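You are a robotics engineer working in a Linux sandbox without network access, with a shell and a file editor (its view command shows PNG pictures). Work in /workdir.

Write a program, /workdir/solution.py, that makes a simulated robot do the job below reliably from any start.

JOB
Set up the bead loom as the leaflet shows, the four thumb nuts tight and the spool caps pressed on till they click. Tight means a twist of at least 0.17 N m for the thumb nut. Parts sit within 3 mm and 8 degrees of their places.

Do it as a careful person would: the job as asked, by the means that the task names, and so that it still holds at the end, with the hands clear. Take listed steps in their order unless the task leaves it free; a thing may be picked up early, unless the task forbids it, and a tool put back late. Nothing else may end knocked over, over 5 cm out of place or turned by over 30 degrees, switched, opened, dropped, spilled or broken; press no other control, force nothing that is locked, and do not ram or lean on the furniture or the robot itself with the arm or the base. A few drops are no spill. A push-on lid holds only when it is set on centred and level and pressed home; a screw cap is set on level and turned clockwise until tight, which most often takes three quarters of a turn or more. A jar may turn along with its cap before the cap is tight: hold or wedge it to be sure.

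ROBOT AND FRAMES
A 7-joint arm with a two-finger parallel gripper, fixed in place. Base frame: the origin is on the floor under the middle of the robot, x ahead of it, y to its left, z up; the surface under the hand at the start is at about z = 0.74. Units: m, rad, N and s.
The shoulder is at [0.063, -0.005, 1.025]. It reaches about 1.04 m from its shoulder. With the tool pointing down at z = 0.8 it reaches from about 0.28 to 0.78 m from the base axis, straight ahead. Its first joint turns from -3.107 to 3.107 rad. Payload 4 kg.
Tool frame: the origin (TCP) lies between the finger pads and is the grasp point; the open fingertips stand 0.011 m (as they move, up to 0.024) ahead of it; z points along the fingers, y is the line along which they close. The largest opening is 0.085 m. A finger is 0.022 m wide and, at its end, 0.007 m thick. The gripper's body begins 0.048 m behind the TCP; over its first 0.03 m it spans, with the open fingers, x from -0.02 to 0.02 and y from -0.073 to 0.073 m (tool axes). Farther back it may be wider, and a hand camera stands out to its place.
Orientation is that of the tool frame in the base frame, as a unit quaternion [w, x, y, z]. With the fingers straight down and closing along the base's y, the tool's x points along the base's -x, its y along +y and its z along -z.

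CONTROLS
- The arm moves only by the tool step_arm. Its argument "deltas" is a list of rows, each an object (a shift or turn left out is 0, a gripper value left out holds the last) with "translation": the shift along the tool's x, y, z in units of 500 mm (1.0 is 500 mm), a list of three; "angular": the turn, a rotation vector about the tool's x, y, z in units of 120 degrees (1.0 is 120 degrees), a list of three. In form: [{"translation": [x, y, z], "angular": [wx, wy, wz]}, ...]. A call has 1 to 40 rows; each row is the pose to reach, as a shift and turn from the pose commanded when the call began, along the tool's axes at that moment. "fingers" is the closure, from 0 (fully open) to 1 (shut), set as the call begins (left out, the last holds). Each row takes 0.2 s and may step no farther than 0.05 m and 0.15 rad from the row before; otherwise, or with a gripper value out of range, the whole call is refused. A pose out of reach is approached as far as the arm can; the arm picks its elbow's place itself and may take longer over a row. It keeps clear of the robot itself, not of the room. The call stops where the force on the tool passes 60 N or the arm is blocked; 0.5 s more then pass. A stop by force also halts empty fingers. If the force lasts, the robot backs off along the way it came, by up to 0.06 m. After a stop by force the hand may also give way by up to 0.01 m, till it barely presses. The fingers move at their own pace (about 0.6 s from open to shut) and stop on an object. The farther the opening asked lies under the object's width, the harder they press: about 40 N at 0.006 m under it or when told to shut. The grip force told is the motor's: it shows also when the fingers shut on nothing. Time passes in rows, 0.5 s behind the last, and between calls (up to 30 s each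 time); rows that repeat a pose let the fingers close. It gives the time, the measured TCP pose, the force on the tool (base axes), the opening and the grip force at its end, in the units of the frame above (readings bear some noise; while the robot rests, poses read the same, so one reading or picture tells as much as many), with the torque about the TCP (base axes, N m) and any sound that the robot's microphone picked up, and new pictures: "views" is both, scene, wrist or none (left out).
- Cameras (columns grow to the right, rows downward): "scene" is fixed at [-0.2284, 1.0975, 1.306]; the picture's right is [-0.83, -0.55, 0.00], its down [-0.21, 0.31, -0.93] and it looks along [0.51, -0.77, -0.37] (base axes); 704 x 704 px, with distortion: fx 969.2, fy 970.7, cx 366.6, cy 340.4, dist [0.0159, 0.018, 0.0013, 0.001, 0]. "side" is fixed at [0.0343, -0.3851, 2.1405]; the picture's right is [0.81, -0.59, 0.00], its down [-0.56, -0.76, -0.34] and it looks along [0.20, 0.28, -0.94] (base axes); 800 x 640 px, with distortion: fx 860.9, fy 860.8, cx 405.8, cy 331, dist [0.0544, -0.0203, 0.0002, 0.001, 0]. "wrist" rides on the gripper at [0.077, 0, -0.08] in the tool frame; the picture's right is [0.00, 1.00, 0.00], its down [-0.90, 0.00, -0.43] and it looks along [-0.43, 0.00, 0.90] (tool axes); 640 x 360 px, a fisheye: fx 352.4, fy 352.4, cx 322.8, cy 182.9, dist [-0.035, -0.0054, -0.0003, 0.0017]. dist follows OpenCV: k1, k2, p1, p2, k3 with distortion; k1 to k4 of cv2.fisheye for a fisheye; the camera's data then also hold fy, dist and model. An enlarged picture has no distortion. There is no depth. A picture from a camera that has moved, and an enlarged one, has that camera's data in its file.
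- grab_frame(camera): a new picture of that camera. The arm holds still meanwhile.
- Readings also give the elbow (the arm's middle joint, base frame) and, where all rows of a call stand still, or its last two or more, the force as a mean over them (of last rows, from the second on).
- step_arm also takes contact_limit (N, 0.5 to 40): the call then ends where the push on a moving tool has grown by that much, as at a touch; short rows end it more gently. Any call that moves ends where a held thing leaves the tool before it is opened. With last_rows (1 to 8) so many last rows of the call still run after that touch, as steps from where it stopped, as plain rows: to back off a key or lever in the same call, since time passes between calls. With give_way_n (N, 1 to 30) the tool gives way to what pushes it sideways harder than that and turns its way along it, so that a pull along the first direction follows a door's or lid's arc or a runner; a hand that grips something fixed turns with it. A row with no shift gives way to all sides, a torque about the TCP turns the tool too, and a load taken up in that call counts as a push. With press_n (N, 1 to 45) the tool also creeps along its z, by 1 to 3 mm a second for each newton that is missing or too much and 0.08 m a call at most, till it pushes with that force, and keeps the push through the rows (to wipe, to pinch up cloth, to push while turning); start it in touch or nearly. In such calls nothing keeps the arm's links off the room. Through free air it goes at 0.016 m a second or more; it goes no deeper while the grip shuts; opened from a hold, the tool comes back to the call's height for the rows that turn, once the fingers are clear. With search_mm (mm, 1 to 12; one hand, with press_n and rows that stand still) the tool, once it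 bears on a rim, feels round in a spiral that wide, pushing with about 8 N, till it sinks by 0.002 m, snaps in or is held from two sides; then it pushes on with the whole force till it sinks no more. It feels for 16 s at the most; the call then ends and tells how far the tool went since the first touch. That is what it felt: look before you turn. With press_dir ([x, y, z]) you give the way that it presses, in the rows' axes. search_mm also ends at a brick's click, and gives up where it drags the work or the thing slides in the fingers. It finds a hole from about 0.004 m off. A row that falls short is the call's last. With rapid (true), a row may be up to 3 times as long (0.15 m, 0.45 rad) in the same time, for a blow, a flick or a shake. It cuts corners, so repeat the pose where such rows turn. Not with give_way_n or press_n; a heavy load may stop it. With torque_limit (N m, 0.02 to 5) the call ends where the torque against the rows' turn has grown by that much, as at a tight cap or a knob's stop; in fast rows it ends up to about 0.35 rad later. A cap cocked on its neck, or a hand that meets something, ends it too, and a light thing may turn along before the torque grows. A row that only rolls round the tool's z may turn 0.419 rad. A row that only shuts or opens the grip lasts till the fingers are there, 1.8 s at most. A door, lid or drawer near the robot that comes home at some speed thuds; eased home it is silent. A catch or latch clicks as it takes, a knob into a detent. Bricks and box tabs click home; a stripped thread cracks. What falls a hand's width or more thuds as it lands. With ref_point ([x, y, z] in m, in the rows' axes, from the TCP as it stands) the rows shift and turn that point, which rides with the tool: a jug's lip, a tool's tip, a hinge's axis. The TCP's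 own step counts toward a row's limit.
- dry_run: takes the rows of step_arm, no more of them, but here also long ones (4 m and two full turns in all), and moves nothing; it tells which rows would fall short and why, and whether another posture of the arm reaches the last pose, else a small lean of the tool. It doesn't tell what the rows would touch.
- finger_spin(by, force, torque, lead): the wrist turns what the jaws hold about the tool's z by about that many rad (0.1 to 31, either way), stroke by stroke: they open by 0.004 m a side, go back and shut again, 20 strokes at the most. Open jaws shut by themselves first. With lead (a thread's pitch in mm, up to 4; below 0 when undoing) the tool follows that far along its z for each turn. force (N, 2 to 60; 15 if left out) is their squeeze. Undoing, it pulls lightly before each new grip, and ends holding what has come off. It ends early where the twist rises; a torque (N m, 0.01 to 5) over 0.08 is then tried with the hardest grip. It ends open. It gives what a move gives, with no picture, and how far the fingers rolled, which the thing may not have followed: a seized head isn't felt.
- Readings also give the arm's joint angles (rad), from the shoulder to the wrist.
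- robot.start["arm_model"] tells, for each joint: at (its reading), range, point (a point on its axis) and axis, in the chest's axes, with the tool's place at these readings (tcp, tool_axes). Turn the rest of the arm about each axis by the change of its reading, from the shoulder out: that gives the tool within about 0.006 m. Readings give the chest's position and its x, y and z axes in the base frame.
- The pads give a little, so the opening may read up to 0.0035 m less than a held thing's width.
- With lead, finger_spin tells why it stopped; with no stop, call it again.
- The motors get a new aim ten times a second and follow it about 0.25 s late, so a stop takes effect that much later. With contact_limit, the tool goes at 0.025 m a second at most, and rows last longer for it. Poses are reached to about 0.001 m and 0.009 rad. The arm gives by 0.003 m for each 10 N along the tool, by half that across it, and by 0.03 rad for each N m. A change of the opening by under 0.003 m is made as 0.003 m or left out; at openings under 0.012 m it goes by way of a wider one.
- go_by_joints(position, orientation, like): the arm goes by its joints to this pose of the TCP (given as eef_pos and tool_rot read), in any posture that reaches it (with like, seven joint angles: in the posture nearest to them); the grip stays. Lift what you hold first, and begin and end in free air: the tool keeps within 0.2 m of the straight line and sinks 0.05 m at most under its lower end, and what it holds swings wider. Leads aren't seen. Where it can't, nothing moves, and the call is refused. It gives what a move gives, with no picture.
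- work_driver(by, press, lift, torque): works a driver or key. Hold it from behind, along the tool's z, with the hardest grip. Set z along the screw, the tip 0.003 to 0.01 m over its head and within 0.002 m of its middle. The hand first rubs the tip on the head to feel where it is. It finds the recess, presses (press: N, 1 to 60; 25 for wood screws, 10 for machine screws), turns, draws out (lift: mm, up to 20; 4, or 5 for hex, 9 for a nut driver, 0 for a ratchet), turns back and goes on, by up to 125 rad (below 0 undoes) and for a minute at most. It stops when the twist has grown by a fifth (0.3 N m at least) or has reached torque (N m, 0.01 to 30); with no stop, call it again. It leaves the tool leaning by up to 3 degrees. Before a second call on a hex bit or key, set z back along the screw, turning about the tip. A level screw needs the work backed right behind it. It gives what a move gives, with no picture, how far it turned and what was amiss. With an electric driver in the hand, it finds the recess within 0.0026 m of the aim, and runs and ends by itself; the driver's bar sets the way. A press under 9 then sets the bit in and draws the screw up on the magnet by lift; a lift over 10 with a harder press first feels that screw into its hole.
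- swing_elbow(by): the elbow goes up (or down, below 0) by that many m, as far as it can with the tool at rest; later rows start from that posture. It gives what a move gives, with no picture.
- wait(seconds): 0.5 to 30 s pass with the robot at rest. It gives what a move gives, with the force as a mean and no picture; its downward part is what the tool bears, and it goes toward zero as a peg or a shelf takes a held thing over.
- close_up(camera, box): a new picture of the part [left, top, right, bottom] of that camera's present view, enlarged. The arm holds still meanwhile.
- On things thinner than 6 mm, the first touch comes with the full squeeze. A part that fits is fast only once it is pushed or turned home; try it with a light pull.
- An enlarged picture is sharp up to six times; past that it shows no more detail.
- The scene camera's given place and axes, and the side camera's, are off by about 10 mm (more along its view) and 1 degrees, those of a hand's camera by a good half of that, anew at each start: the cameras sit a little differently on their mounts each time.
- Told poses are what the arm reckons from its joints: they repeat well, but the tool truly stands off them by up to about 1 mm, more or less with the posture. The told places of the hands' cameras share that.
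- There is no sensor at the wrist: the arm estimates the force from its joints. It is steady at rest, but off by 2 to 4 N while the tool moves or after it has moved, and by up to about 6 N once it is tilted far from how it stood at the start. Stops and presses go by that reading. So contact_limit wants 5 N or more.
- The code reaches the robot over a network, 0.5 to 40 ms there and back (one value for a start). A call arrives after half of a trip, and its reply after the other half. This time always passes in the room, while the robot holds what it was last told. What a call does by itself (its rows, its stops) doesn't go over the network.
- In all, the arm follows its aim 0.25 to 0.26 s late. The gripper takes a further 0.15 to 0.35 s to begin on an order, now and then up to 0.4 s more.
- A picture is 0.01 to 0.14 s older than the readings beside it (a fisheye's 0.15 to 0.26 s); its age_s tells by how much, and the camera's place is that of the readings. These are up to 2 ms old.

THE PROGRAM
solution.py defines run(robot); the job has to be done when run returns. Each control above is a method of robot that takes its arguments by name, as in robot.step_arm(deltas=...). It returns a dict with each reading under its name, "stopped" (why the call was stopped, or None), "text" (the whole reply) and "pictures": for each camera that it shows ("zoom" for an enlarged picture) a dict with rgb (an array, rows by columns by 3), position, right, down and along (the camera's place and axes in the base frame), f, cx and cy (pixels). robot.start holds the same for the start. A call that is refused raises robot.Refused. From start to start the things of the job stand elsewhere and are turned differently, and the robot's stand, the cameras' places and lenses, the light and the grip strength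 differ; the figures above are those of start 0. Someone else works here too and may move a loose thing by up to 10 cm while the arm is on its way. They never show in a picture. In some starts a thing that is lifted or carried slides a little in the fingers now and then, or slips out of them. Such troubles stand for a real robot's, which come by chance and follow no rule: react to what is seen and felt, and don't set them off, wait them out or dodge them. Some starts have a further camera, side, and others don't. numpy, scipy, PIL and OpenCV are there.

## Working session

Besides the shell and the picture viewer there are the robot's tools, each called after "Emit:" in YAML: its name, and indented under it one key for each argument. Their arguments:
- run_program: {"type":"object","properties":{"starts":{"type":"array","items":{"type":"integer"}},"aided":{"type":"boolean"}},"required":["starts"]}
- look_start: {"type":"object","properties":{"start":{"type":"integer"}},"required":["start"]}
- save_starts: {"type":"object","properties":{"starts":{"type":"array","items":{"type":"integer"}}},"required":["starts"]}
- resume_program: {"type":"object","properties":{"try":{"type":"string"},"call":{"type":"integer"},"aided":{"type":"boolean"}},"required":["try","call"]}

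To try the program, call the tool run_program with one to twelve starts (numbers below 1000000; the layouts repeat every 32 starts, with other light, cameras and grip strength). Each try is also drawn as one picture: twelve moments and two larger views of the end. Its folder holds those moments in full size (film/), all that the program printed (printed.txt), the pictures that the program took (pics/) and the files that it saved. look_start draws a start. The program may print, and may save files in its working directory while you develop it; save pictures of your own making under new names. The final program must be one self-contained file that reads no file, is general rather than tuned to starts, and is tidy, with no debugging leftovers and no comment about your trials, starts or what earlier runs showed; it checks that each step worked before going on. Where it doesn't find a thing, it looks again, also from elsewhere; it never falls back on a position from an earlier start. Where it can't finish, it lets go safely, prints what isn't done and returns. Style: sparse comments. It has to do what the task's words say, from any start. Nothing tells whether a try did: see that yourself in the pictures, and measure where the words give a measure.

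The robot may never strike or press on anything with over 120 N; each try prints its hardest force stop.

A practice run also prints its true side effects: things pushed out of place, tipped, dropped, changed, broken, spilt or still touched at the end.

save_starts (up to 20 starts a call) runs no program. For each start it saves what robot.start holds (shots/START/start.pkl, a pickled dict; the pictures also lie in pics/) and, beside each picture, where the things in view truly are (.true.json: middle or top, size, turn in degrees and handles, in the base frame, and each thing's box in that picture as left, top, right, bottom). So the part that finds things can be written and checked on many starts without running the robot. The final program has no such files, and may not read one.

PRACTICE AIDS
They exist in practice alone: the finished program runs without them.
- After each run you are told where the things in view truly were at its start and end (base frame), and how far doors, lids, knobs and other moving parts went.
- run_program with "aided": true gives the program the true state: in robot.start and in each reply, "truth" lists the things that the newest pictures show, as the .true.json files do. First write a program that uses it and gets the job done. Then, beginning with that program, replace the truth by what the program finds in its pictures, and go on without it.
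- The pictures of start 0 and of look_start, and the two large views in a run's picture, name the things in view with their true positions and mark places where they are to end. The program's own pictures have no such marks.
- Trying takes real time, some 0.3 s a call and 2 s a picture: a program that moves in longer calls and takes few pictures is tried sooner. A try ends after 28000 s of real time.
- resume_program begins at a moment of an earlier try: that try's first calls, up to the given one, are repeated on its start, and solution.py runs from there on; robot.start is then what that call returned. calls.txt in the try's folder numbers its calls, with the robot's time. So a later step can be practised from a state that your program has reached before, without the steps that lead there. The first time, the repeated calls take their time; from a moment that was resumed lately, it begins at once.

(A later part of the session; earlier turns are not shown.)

```bash
cd /workdir; cat src/40_arm.py src/50_space.py; cat dev/trace.py dev/errs.sh
```

```text
# ---------------------------------------------------------------- the arm

ROW_SHIFT, ROW_TURN, ROW_ROLL = 0.046, 0.14, 0.4
FULL_OPENING = 0.085
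TWIST_STEP, MOST_LEAD = 0.025, 35 * MM


def pointing(yaw, pitch=0.0):
    """The tool points down, its camera toward yaw; a positive pitch lifts the camera."""
    return turn(EZ * yaw) @ np.diag([1.0, -1.0, -1.0]) @ turn(EY * pitch)


class Kinematics:
    def __init__(self, start):
        model = start['arm_model']
        chest = frame(start['chest position'], np.array(start['chest axes'], float).T)
        self.zero = np.array(model['at'], float)
        self.limits = np.array(model['range'], float) + [0.008, -0.008]
        self.points = apply(chest, model['point'])
        self.axes = unit(np.array(model['axis'], float) @ chest[:3, :3].T)
        self.home = tool_pose(start)
        self.shoulder = np.r_[self.points[0, :2], self.points[1, 2]]
        self.upper, self.fore = norm(self.points[3] - self.points[1]), norm(self.points[5] - self.points[3])
        self.hand = norm(self.home[:3, 3] - self.points[5])

    def forward(self, joints):
        rot, shift, points, axes = np.eye(3), np.zeros(3), [], []
        for point, axis, change in zip(self.points, self.axes, joints - self.zero):
            points.append(rot @ point + shift)
            axes.append(rot @ axis)
            rot = rot @ turn(axis * change)
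            shift = points[-1] - rot @ point
        return frame(shift, rot) @ self.home, np.array(points), np.array(axes)

    def follow(self, joints, goal, rounds=3):
        """The joints after the least change that brings the tool to the goal, and what is left to go."""
        for _ in range(rounds):
            pose, points, axes = self.forward(joints)
            left = np.r_[goal[:3, 3] - pose[:3, 3], 0.3 * cv2.Rodrigues(goal[:3, :3] @ pose[:3, :3].T)[0][:, 0]]
            if norm(left) < 3e-4:
                break
            jacobian = np.c_[np.cross(axes, pose[:3, 3] - points), 0.3 * axes].T
            for _ in range(2):
                change = jacobian.T @ np.linalg.solve(jacobian @ jacobian.T + 1e-4 * np.eye(6), left)
                free = (joints + change > self.limits[:, 0]) & (joints + change < self.limits[:, 1])
                if free.all():
                    break
                jacobian = jacobian * free
            joints = np.clip(joints + change / max(1, np.abs(change).max() / 0.3), *self.limits.T)
        return joints, norm(left)

    def trace(self, joints, poses):
        """The joints at the end of a path, or None where the arm can't follow it."""
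        for pose in poses:
            joints, left = self.follow(joints, pose, 6)
            if left > 2e-3:
                return None
        return joints

    def postures(self, poses):
        """Rough joints with the elbow straight up, and how far (rad) they stay from their ends."""
        x, z = poses[..., :3, 0], poses[..., :3, 2]
        wrist = poses[..., :3, 3] - self.hand * z - self.shoulder
        azimuth, level = np.arctan2(wrist[..., 1], wrist[..., 0]), norm(wrist[..., :2])
        cosine = (norm(wrist) ** 2 - self.upper ** 2 - self.fore ** 2) / (2 * self.upper * self.fore)
        bend = np.arccos(np.clip(cosine, -1, 1))
        rise = np.arctan2(wrist[..., 2], level) - np.arctan2(self.upper * np.sin(bend), self.fore + self.upper * np.cos(bend))
        out = np.stack([np.cos(azimuth), np.sin(azimuth), 0 * azimuth], -1)
        fore = out * np.cos(rise)[..., None] + EZ * np.sin(rise)[..., None]
        left = np.cross(EZ, out)
        under = np.cross(left, fore)
        roll = np.arctan2((z * left).sum(-1), (z * under).sum(-1))
        flex = np.arccos(np.clip((z * fore).sum(-1), -1, 1))
        flipped = np.abs(roll) > 2.0
        roll, flex = np.where(flipped, wrap(roll + np.pi), roll), np.where(flipped, -flex, flex)
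        hinge = left * np.cos(roll)[..., None] - under * np.sin(roll)[..., None]
        spin = np.arctan2((x * hinge).sum(-1), (x * np.cross(z, hinge)).sum(-1))
        joints = np.stack([azimuth, np.pi / 2 - rise - bend, 0 * bend, bend, -roll, flex, spin], -1)
        room = np.minimum(joints - self.limits[:, 0], self.limits[:, 1] - joints) - 0.03
        room[..., 3] = np.minimum(3 * (self.limits[3, 1] - bend), 0.6 * (bend - 0.3))
        return joints, np.minimum(room.min(-1), 5 * (level - 0.17))

    def coordinates(self, pose):
        """Radius, azimuth, height, lean (two) and yaw: paths straight in these suit the arm."""
        off = pose[:2, 3] - self.shoulder[:2]
        azimuth = np.arctan2(off[1], off[0])
        rot = turn(-EZ * azimuth) @ pose[:3, :3]
        lean = swing(-EZ, rot[:, 2])
        x = lean.T @ rot[:, 0]
        return np.array([norm(off), azimuth, pose[2, 3], *turn_of(lean)[:2], np.arctan2(x[1], x[0])])

    def poses_at(self, stops):
        radius, azimuth, z, lean_x, lean_y, yaw = np.transpose(stops)
        about, leans = turns(EZ, azimuth), Rotation.from_rotvec(np.c_[lean_x, lean_y, 0 * z]).as_matrix()
        places = about[..., 0] * radius[:, None] + self.shoulder * [1, 1, 0] + z[:, None] * EZ
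        return frames(places, about @ leans @ turns(EZ, yaw) @ pointing(0))

    def paced(self, stops, share=1.0):
        """Coordinates along a chain of them, as far apart as that share of the longest row."""
        stops = resampled(stops, np.arange(len(stops)), 12 * (len(stops) - 1))
        poses = self.poses_at(stops)
        shifts = norm(np.diff(poses[:, :3, 3], axis=0))
        angles = np.sqrt((np.diff(poses[:, :3, :3], axis=0) ** 2).sum((1, 2)) / 2)
        times = np.r_[0, np.cumsum(np.maximum(shifts / ROW_SHIFT, angles / ROW_TURN) + 1e-9)]
        return resampled(stops, times, int(times[-1] / share) + 1)

    def rows_along(self, stops, share=1.0):
        return self.poses_at(self.paced(stops, share)[1:])


def tool_pose(reading):
    w, x, y, z = reading['tool_rot']
    return frame(reading['eef_pos'], Rotation.from_quat([x, y, z, w]).as_matrix())


def yaw_of(pose):
    return np.arctan2(pose[1, 0], pose[0, 0])


def row_of(shift, rot):
    return dict(translation=(np.asarray(shift) / 0.5).tolist(), angular=(np.asarray(rot) / (120 * DEG)).tolist())


def closure(opening):
    return float(np.clip(1 - opening / FULL_OPENING, 0, 1))


def straight(start, goal, step=ROW_SHIFT):
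    twist = twist_between(start, goal)
    count = max(1, int(np.ceil(max(norm(twist[:3]) / step, norm(twist[3:]) / ROW_TURN))))
    return [nudged(start, twist * k / count) for k in range(1, count + 1)]


class Arm:
    """Moves the tool and takes pictures. watch is called after each move. eye is the camera's true pose in the
    tool frame."""

    def __init__(self, robot, watch):
        self.robot, self.watch = robot, watch
        self.reading = robot.start
        self.kinematics = Kinematics(robot.start)
        self.aim = self.tool
        self.lens = robot.start['pictures']['wrist']
        self.mounts = [inv(self.tool) @ told_camera(self.lens)]
        self.fix = np.eye(4)
        self.still, self.clicks, self.lead = True, 0, 0.0

    @property
    def tool(self):
        return tool_pose(self.reading)

    @property
    def joints(self):
        return np.array(self.reading['joint angles'], float)

    @property
    def opening(self):
        return self.reading['opening']

    @property
    def force(self):
        return np.array(self.reading['contact_force'], float)

    @property
    def eye(self):
        mean = np.mean(self.mounts, 0)
        u, _, v = np.linalg.svd(mean[:3, :3])
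        return frame(mean[:3, 3], u @ v) @ self.fix

    def call(self, name, **arguments):
        self.reading = getattr(self.robot, name)(**arguments)
        self.aim, self.still = self.tool, False
        self.clicks += any(word in self.reading['text'] for word in ('click', 'snap'))
        self.watch()
        return self.reading

    def follow(self, poses, settle=0, **options):
        """Runs the tool through the poses. True if it got to the last one."""
        poses = list(poses) + [poses[-1]] * settle
        while poses:
            back = inv(self.aim)
            steps = [back @ pose for pose in poses[:40]]
            count = next((k for k, s in enumerate(steps) if np.trace(s[:3, :3]) < -0.7 or norm(s[:3, 3]) > 0.48), len(steps))
            reply = self.call('step_arm', deltas=[row_of(s[:3, 3], turn_of(s[:3, :3])) for s in steps[:count]], **options)
            left = twist_between(self.tool, poses[count - 1])
            if reply['stopped'] or norm(left[:3]) > 5 * MM or norm(left[3:]) > 0.035 or 'out of reach' in reply['text']:
                return False
            self.aim, poses = poses[count - 1], poses[count:]
        self.still = settle > 1
        return True

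    def line(self, goal, step=ROW_SHIFT, settle=0, **options):
        return self.follow(straight(self.aim, goal, step), settle, **options)

    def roll(self, by, sink=0.0, **options):
        """Rolls the tool quickly about its axis, clockwise as it looks. Tells how far it got."""
        count, start = int(abs(by) / ROW_ROLL) + 1, self.tool
        shares = np.arange(1, count + 1) / count
        self.call('step_arm', deltas=[row_of(share * sink * EZ, share * by * EZ) for share in shares], **options)
        return by / 2 + wrap(yaw_of(inv(start) @ self.tool) - by / 2)

    def twist(self, steps, push=None):
        """Rolls on in small steps, in free air or under a push, and gives the torque against each step."""
        rows = [row_of(0 * EZ, TWIST_STEP * EZ)]
        replies = [self.call('step_arm', deltas=rows) if push is None else self.bear(push, TWIST_STEP, 0.5) for _ in range(steps)]
        return [reply['wrist_torque'][2] for reply in replies]

    def bear(self, push, roll=0.0, gain=1.0):
        """One step toward feeling that force with the tool upright. The arm gives, so the aim has to lead it."""
        start = self.tool
        shift = gain * np.clip((self.force - push) * [0.13, 0.13, 0.27], -5, 5) * MM
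        shift[2] = max(shift[2], self.lead - MOST_LEAD)
        tilt, back = gain * turn_of(swing(start[:3, 2], -EZ)), start[:3, :3].T
        reply = self.call('step_arm', deltas=[row_of(back @ shift, back @ tilt + roll * EZ)])
        self.lead = 0.0 if reply['stopped'] else self.lead - shift[2] + (self.tool - start)[2, 3]
        return reply

    def bear_down(self, push, lowest, until_click=False):
        """Builds up that push. False if the tool sinks below that height instead."""
        clicks = self.clicks
        for _ in range(24):
            self.bear(push)
            if self.tool[2, 3] < lowest:
                return False
            if self.force[2] > push[2] - 2.5 or self.lead > MOST_LEAD - MM or (until_click and self.clicks > clicks):
                break
        return True

    def ease_off(self, idle):
        top = self.tool[2, 3] + 8 * MM
        for _ in range(24):
            self.bear(idle - 20 * EZ)
            if self.tool[2, 3] > top:
                break
        self.rest()
        self.lead = 0.0

    def unwind(self, goal):
        """Goes to the goal by the joints, so that the arm stands with its elbow up."""
        x, y, z, w = Rotation.from_matrix(goal[:3, :3]).as_quat()
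        like = np.clip(self.kinematics.postures(goal)[0], *self.kinematics.limits.T)
        try:
            self.call('go_by_joints', position=goal[:3, 3].tolist(), orientation=[w, x, y, z], like=like.tolist())
        except self.robot.Refused:
            self.call('swing_elbow', by=0.3)

    def ends(self, goal):
        """The coordinates of here and of the goal, such that the last joint stays within its range between them."""
        ends = [self.kinematics.coordinates(pose) for pose in (self.aim, goal)]
        for end, spin in zip(ends, (self.joints[6], self.kinematics.postures(goal)[0][6])):
            end[5] = spin + wrap(end[5] - spin)
        return ends

    def rest(self):
        if not self.still:
            self.follow([self.aim], 2)
        self.aim = self.tool

    def place_exactly(self, goal, within=0.3 * MM):
        for _ in range(3):
            self.rest()
            left = twist_between(self.tool, goal)
            if (norm(left[:3]) < within and norm(left[3:]) < 0.007) or not self.line(goal, 0.02, settle=2):
                return

    def set_opening(self, opening):
        self.follow([self.aim], 2, fingers=closure(opening))

    def pixels_of(self, points, tool=None):
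        """Where points fall in the hand camera's fisheye picture."""
        local = apply(inv((self.tool if tool is None else tool) @ self.eye), points)
        theta = np.arctan2(norm(local[..., :2]), local[..., 2])
        bent = theta * (1 + sum(k * theta ** (2 * n + 2) for n, k in enumerate(self.lens['dist'][:4])))
        return unit(local[..., :2]) * (self.lens['f'] * bent)[..., None] + [self.lens['cx'], self.lens['cy']]

    def look(self, points, load=()):
        """An enlarged picture that holds the points, as far as they are in view."""
        self.rest()
        size = np.array(self.lens['rgb'].shape[1::-1])
        pixels = np.clip(self.pixels_of(points), 0, size)
        half = np.minimum(np.maximum(np.ptp(pixels, axis=0) / 2, 45), size / 2)
        middle = np.clip((pixels.min(0) + pixels.max(0)) / 2, half, size - half)
        box = np.clip(np.r_[middle - half, middle + half], 0, np.tile(size, 2))
        return self.close_up(box.round().tolist(), load)

    def close_up(self, box, load=()):
        picture = self.robot.close_up(camera='wrist', box=box)['pictures']['zoom']
        view = View(picture, self)
        view.hand, view.load = hand_shape(self.opening), list(load)
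        if len(self.mounts) < 16:
            self.mounts.append(inv(self.tool) @ view.told)
        return view

    def viewpoint(self, target, distance, yaw, slant):
        """The tool pose from which the camera, on the yaw side, sees the target that far off the vertical."""
        sight = self.eye[:3, :3] @ unit(np.array([0, -0.12, 1.0]))
        rot = pointing(yaw, np.arctan2(-sight[0], sight[2]) - slant)
        return frame(target - rot @ (sight * distance + self.eye[:3, 3]), rot)


# ---------------------------------------------------------------- room for the hand

LEVELS = np.r_[0:14, 14:60:2, 60:124:4, 124:340:12] * MM


def hand_points(opening):
    """Points of the hand and wrist in the tool frame, each with the room that it needs."""
    gap, tip = opening / 2 / MM, finger_tip(opening) / MM
    knuckle = 64 + 0.24 * gap
    halves = [((-11, -5.5, 0, 5.5, 11), (gap, gap + 7), tip - np.array([0, 5, 11, 18, 26]), [1.2]),
              ((-7.5, 0, 7.5), [gap + 13.5], tip - np.array([6, 12, 20, 30]), [1.2]),
              ((-14, 0, 14), (gap + 6, gap + 19), (tip - 37, tip - 48), [3]),
              ((-14, 0, 14), (gap + 26, gap + 33), (tip - 42, tip - 55), [3]),
              ((-19, 19), (6, gap / 2 + 11, gap + 16), (tip - 42, tip - 55), [3]),
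              ((-11, 11), (knuckle - 14, knuckle), (tip - 60, tip - 75, -72, -94), [5]),
              ((-20, 20), (7, 24, 42), (-48, -65, -82, -100), [6]),
              ((69.5, 81.5, 93.5), [12], (-86, -101, -116), [7]),
              ((40, 55), [10], (-110, -125), [8]),
              ((-54, -38), (5, 16), (-83, -101, -119), [7]),
              ((55, 76), (11, 28, 44), (-141, -165), [9])]
    points = np.array([point for half in halves for point in itertools.product(*half)], float)
    rings = [(r * np.cos(a), r * np.sin(a), z, 12) for a in np.arange(8) * np.pi / 4
             for r, z in zip([37] * 6 + [50] * 2, (-102, -125, -150, -180, -215, -250, -285, -330))]
    return np.vstack([points, points * [1, -1, 1, 1], rings]) * MM


class Space:
    """For each height, how far each cell lies from the nearest thing that stands higher."""

    def __init__(self, scene, without=None):
        heights = np.maximum(scene.floor, scene.clutter)
        for shape, pose in scene.solids(without=without):
            for hull in shape.hulls:
                points = apply(pose, hull)
                stamp(heights, points, points[:, 2].max() - TABLE)
        if scene.leaflet is not None:
            board, normal = apply(scene.leaflet, LEAFLET_SHAPE.hulls[0]), scene.leaflet[:3, 0]
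            cells = np.moveaxis(np.indices(CELLS), 0, -1) * CELL + CORNER
            slope = ((cells - scene.leaflet[:2, 3]) @ normal[:2] + 4 * MM) / -normal[2]
            top = board[:, 2].max() - TABLE + 10 * MM
            stamp(heights, np.vstack([board, board + 0.15 * normal]), np.minimum(slope + 2 * MM, top))
        self.gaps = np.zeros((len(LEVELS), *CELLS), np.uint8)
        for gaps, level in zip(self.gaps, LEVELS):
            free = (heights <= level + 0.2 * MM).astype(np.uint8)
            gaps[:] = np.minimum(cv2.distanceTransform(free, cv2.DIST_L2, 5), 63) * 4

    def gap(self, points):
        level = np.searchsorted(LEVELS, points[..., 2] - TABLE, 'right') - 1
        return self.gaps[(level.clip(0), *cells_of(points))] * (level >= 0) * (CELL / 4)

    def room(self, tools, points, under=0.0):
        """For each tool pose, the least room to spare beside the points, were they that much lower."""
        rooms, lowered = np.zeros(len(tools)), tools[:, :3, 3] - np.reshape(under, (-1, 1)) * EZ
        for some in np.array_split(np.arange(len(tools)), len(tools) // 100 + 1):
            places = points[:, :3] @ tools[some, :3, :3].swapaxes(1, 2) + lowered[some, None]
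            places[..., 2] -= points[:, 3]
            rooms[some] = (self.gap(places) - points[:, 3]).min(1)
        return rooms


# ---- dev tracing (not in the final file)
import re, pickle, time, os, sys, traceback
LOG = open('log.txt', 'w')
class Proxy:
    def __init__(s, robot): s._r = robot; s.n = 0; s.start = robot.start; s.Refused = robot.Refused; s.t = 0; s.truth = None
    def __getattr__(s, name):
        f = getattr(s._r, name)
        def call(**k):
            s.n += 1; r = f(**k); s.t = r.get('t', s.t); s.truth = r.get('truth', s.truth)
            if name not in ('close_up', 'dry_run'):
                extra = [l for l in r['text'].split('\n') if not l.startswith(('stops so far', 't:', 'eef_pos', 'tool_rot', 'contact_force', 'wrist_torque', 'opening', 'finger_force', 'joint', 'elbow', 'chest', 'mean', 'truth'))]
                if 'press_n' in k and len(k['deltas']) > 1: log('   press', k['press_n'], r['eef_pos'][2], r['contact_force'])
                if extra and any(extra) and name != 'swing_elbow': log('   !', name, re.sub('; the commanded pose[^|]*', '', ' | '.join(extra))[:200], 'F', r.get('contact_force'), 'w', r.get('opening'))
            return r
        return call
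P = None
def f3(v): return '(' + ' '.join('%.1f' % x for x in np.ravel(v)) + ')'
def log(*a): print('%d %.0f' % (P.n, P.t), *a, file=LOG, flush=True)
def delta(a, b, axes=np.eye(3)):
    t = twist_between(a, b); return f3(axes.T @ t[:3] * 1e3) + f3(axes.T @ t[3:] / DEG)
def overlay(name, shape, pose, views, others=()):
    ims = []
    for v in views[:3]:
        im = v.rgb[..., ::-1].copy(); m = match_edges(v, shape, pose, .5 * MM, others)
        if m is not None:
            for p, c, o in zip(m['pixels'], m['clear'], m['offsets']):
                cv2.circle(im, tuple(p.round().astype(int).tolist()), 1, (0, 255, 0) if c > .5 and abs(o) < max(.35 * MM, m['pixel']) else (0, 0, 255), -1)
        ims.append(cv2.resize(im, (480, 480), interpolation=cv2.INTER_AREA))
    if ims: cv2.imwrite('o%04d_%s.jpg' % (P.n, name), np.hstack(ims))
LAST = []
def wrap_method(cls, name, after, before=lambda *a, **k: None):
    if not hasattr(cls, name): return
    f = getattr(cls, name)
    def g(*a, **k):
        b = before(*a, **k)
        try: r = f(*a, **k)
        except Exception as e:
            if not getattr(e, 'logged', 0): log('XX', name, repr(e)); e.logged = 1
            raise
        after(b, r, *a, **k); return r
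    setattr(cls, name, g)
def tilt(p): return round(np.arccos(np.clip(p[2, 2], -1, 1)) / DEG)
def keep_view(b, r, *a, **k): LAST.append(r); del LAST[:-4]
wrap_method(Arm, 'close_up', keep_view)
def a_inspect(b, r, job, thing):
    S = job.scene; extra = ''
    if S.on_bed(thing.place):
        off = inv(S.bed) @ thing.pose; seat = min(HANDLING[thing.kind].seats, key=lambda s: norm(s[:3, 3] - off[:3, 3]))
        extra = 'SEAT %s %s' % (f3((off - seat)[:3, 3] * 1e3), job.sits_in(thing, seat))
    log('inspect', thing.kind.name, f3(thing.place * 1e3), 'tilt', tilt(thing.pose), 'moved', f3((thing.place - b[:3, 3]) * 1e3), 'sup %.2f' % thing.support, extra)
    overlay('inspect', thing.shape, thing.pose, LAST[-2:], S.solids(thing.place, thing))
wrap_method(Job, 'inspect', a_inspect, lambda job, thing: thing.pose.copy())
wrap_method(Job, 'jiggle', lambda b, r, job, p, rad: log('jiggle', rad, 'sank %.1f' % ((b - job.arm.tool[2, 3]) * 1e3), job.arm.force), lambda job, *a: job.arm.tool[2, 3])
wrap_method(Job, 'set_down', lambda b, r, job: log('set down', f3(job.scene.loose[-1].place * 1e3), 'tilt', tilt(job.scene.loose[-1].pose), 'lean %.0f' % (lean_of(job.arm.tool) / DEG)))
ROLLS = []; GRIP = [0]
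wrap_method(Arm, 'roll', lambda b, r, arm, by, *a, **k: by > 0 and (ROLLS.append(r), GRIP.__setitem__(0, arm.reading['finger_force'])))
wrap_method(Scene, 'confirm', lambda b, r, s, kind, *a: r and log('confirm', kind.name, 'sup %.2f col %.2f' % (r.support, r.colours / r.shape.radius ** 2)))
wrap_method(Job, 'come_to', lambda b, r, job, g: r or log('XX come_to', delta(g, job.arm.tool)))
wrap_method(Job, 'shove', lambda b, r, job, t: log('SHOVE', t.kind.name, f3(t.place * 1e3)))
wrap_method(Job, 'look_over', lambda b, r, job: log('LOOKED OVER', len(job.scene.fitted)))
wrap_method(Job, 'tighten', lambda b, r, job, nut, seat: log('tightened', r))
wrap_method(Job, 'twist_top', lambda b, r, job, *a: log('TIGHTEN', r[0] > TIGHT, 'torque %.3f' % r[0], 'h %.1f' % (r[1] * 1e3)))
wrap_method(Job, 'run_down', lambda b, r, job, nut, seat: (log('ran down', len(ROLLS), '%.2f' % sum(ROLLS), 'grip', GRIP[0]), ROLLS.clear(), checkpoint(job)))
wrap_method(Job, 'press', lambda b, r, job, cap, seat: log('PRESS', r, 'clicks', job.arm.clicks, 'h %.1f' % (job.height_over(cap, seat) * 1e3)))
wrap_method(Arm, 'twist', lambda b, r, arm, *k: log('twist', 'z %.1f' % (arm.tool[2, 3] * 1e3), arm.force, 'lead %.0f' % (arm.lead * 1e3), np.round(np.reshape(r, (3, -1)).mean(1), 2)))
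def a_pick(b, r, job, thing, g):
    log('pick', r, 'lean %.0f' % (lean_of(g.pose @ g.hold) / DEG), 'fit' if g.direct else 'down', 'w %.1f/%.1f' % (job.arm.opening * 1e3, g.width * 1e3), 'F', job.arm.reading['finger_force'], 'q3 %.2f' % job.arm.joints[2])
    if not r: overlay('pick', thing.shape, g.pose, LAST[-1:])
wrap_method(Job, 'pick', a_pick)
def a_held(b, r, job):
    log('held', delta(b, job.held.pose), 'sup %.2f' % job.held.support); overlay('held', job.held.shape, LAST[-1].tool @ job.held.pose, LAST[-1:])
wrap_method(Job, 'see_held', a_held, lambda job: job.held.pose.copy())
def a_bed(b, r, job, views):
    o = job.scene.solids()[:-1]
    log('bed', delta(b, job.scene.bed), 'sup %.2f' % edge_support(BED_SHAPE, job.scene.bed, views, o)[0]); overlay('bed', BED_SHAPE, job.scene.bed, views, o)
wrap_method(Job, 'track_bed', a_bed, lambda job, views: job.scene.bed.copy())
def a_slide(b, r, job, target, *a):
    log('slide', r, 'off', delta(job.scene.bed @ target @ inv(job.held.pose), job.arm.tool, job.arm.tool[:3, :3]), 'F', f3(job.arm.force - b))
wrap_method(Job, 'slide_home', a_slide, lambda job, *a: job.arm.force)
def a_survey(b, r, job, *a):
    log('survey n', len(job.scene.loose), 'fix', delta(np.eye(4), job.arm.fix), 'bed', f3(job.scene.bed[:3, 3] * 1e3)); checkpoint(job)
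wrap_method(Job, 'survey', a_survey)
def checkpoint(job):
    s = job.scene; a = job.arm
    d = dict(scene={k: v for k, v in s.__dict__.items() if k not in ('evidence', 'loose', 'fitted', 'mats')}, loose=[(t.kind.name, t.pose) for t in s.loose], sups=[t.support for t in s.loose],
             fitted=[(k.name, p) for k, p in s.fitted], arm={k: v for k, v in a.__dict__.items() if k not in ('robot', 'reading', 'kinematics', 'watch')}, kin=a.kinematics.__dict__,
             held=job.held and (job.held.kind.name, job.held.pose, job.held.width))
    import zlib
    open('state%04d.pkl' % P.n, 'wb').write(zlib.compress(pickle.dumps(d), 1))
wrap_method(Job, 'advance', lambda b, r, job, kind: (log('-- done', kind.name, len(job.scene.fitted)), checkpoint(job)))
wrap_method(Arm, 'follow', lambda b, r, arm, poses, *a, **k: r or arm.reading['stopped'] or log('   short', delta(list(poses)[-1], arm.tool), f3(arm.joints)))
def restore(robot, path):
    import zlib
    d = pickle.loads(zlib.decompress(open(path, 'rb').read())); K = {k.name: k for k in KINDS}
    kin = Kinematics.__new__(Kinematics); kin.__dict__ = d['kin']
    arm = Arm.__new__(Arm); arm.__dict__ = dict(d['arm'], robot=robot, reading=robot.start, kinematics=kin)
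    old = Arm.__init__, Arm.__new__
    Arm.__init__ = lambda self, robot, watch: self.__dict__.update(arm.__dict__, watch=watch, lead=0.0); job = Job(robot); Arm.__init__ = old[0]
    s = Scene.__new__(Scene); s.__dict__ = dict(d['scene'], evidence=evidence_table(), mats=[], loose=[Thing(K[n], p) for n, p in d['loose']], fitted=[(K[n], p) for n, p in d['fitted']])
    for t, v in zip(s.loose, d.get('sups', [])): t.support = v
    job.scene = s; job.held = d['held'] and Held(K[d['held'][0]], *d['held'][1:]); job.calibrated = True; job.arm.clicks = 0
    return job
real_run = run
def run(robot):
    global P
    P = Proxy(robot); t0 = time.process_time()
    try: experiment(P)
    except Exception: log(traceback.format_exc()); print(traceback.format_exc()[-400:])
    log('cpu %.0f' % (time.process_time() - t0))
def experiment(robot): real_run(robot)
#!/bin/bash
# errs.sh RUN : short digest of each start of a run
for d in /workdir/runs/$1_start*; do echo "== $(basename $d) $(tail -1 $d/log.txt)"
echo "  tight: $(grep -h TIGHTEN $d/log.txt | awk '{printf "%s:%s/%s ", substr($4,1,1), $6, $8}') caps: $(grep -h PRESS $d/log.txt | awk '{printf "%s:%s/%s ", substr($4,1,1), $6, $8}')"
grep -h "XX\|SHOVE\|pick False\|slide False\|SEAT.*False\|   short\|Traceback\|heard: [^s]\|60 N\|blocked" $d/log.txt | cut -c1-${2:-130} | head -${3:-14}; done
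```

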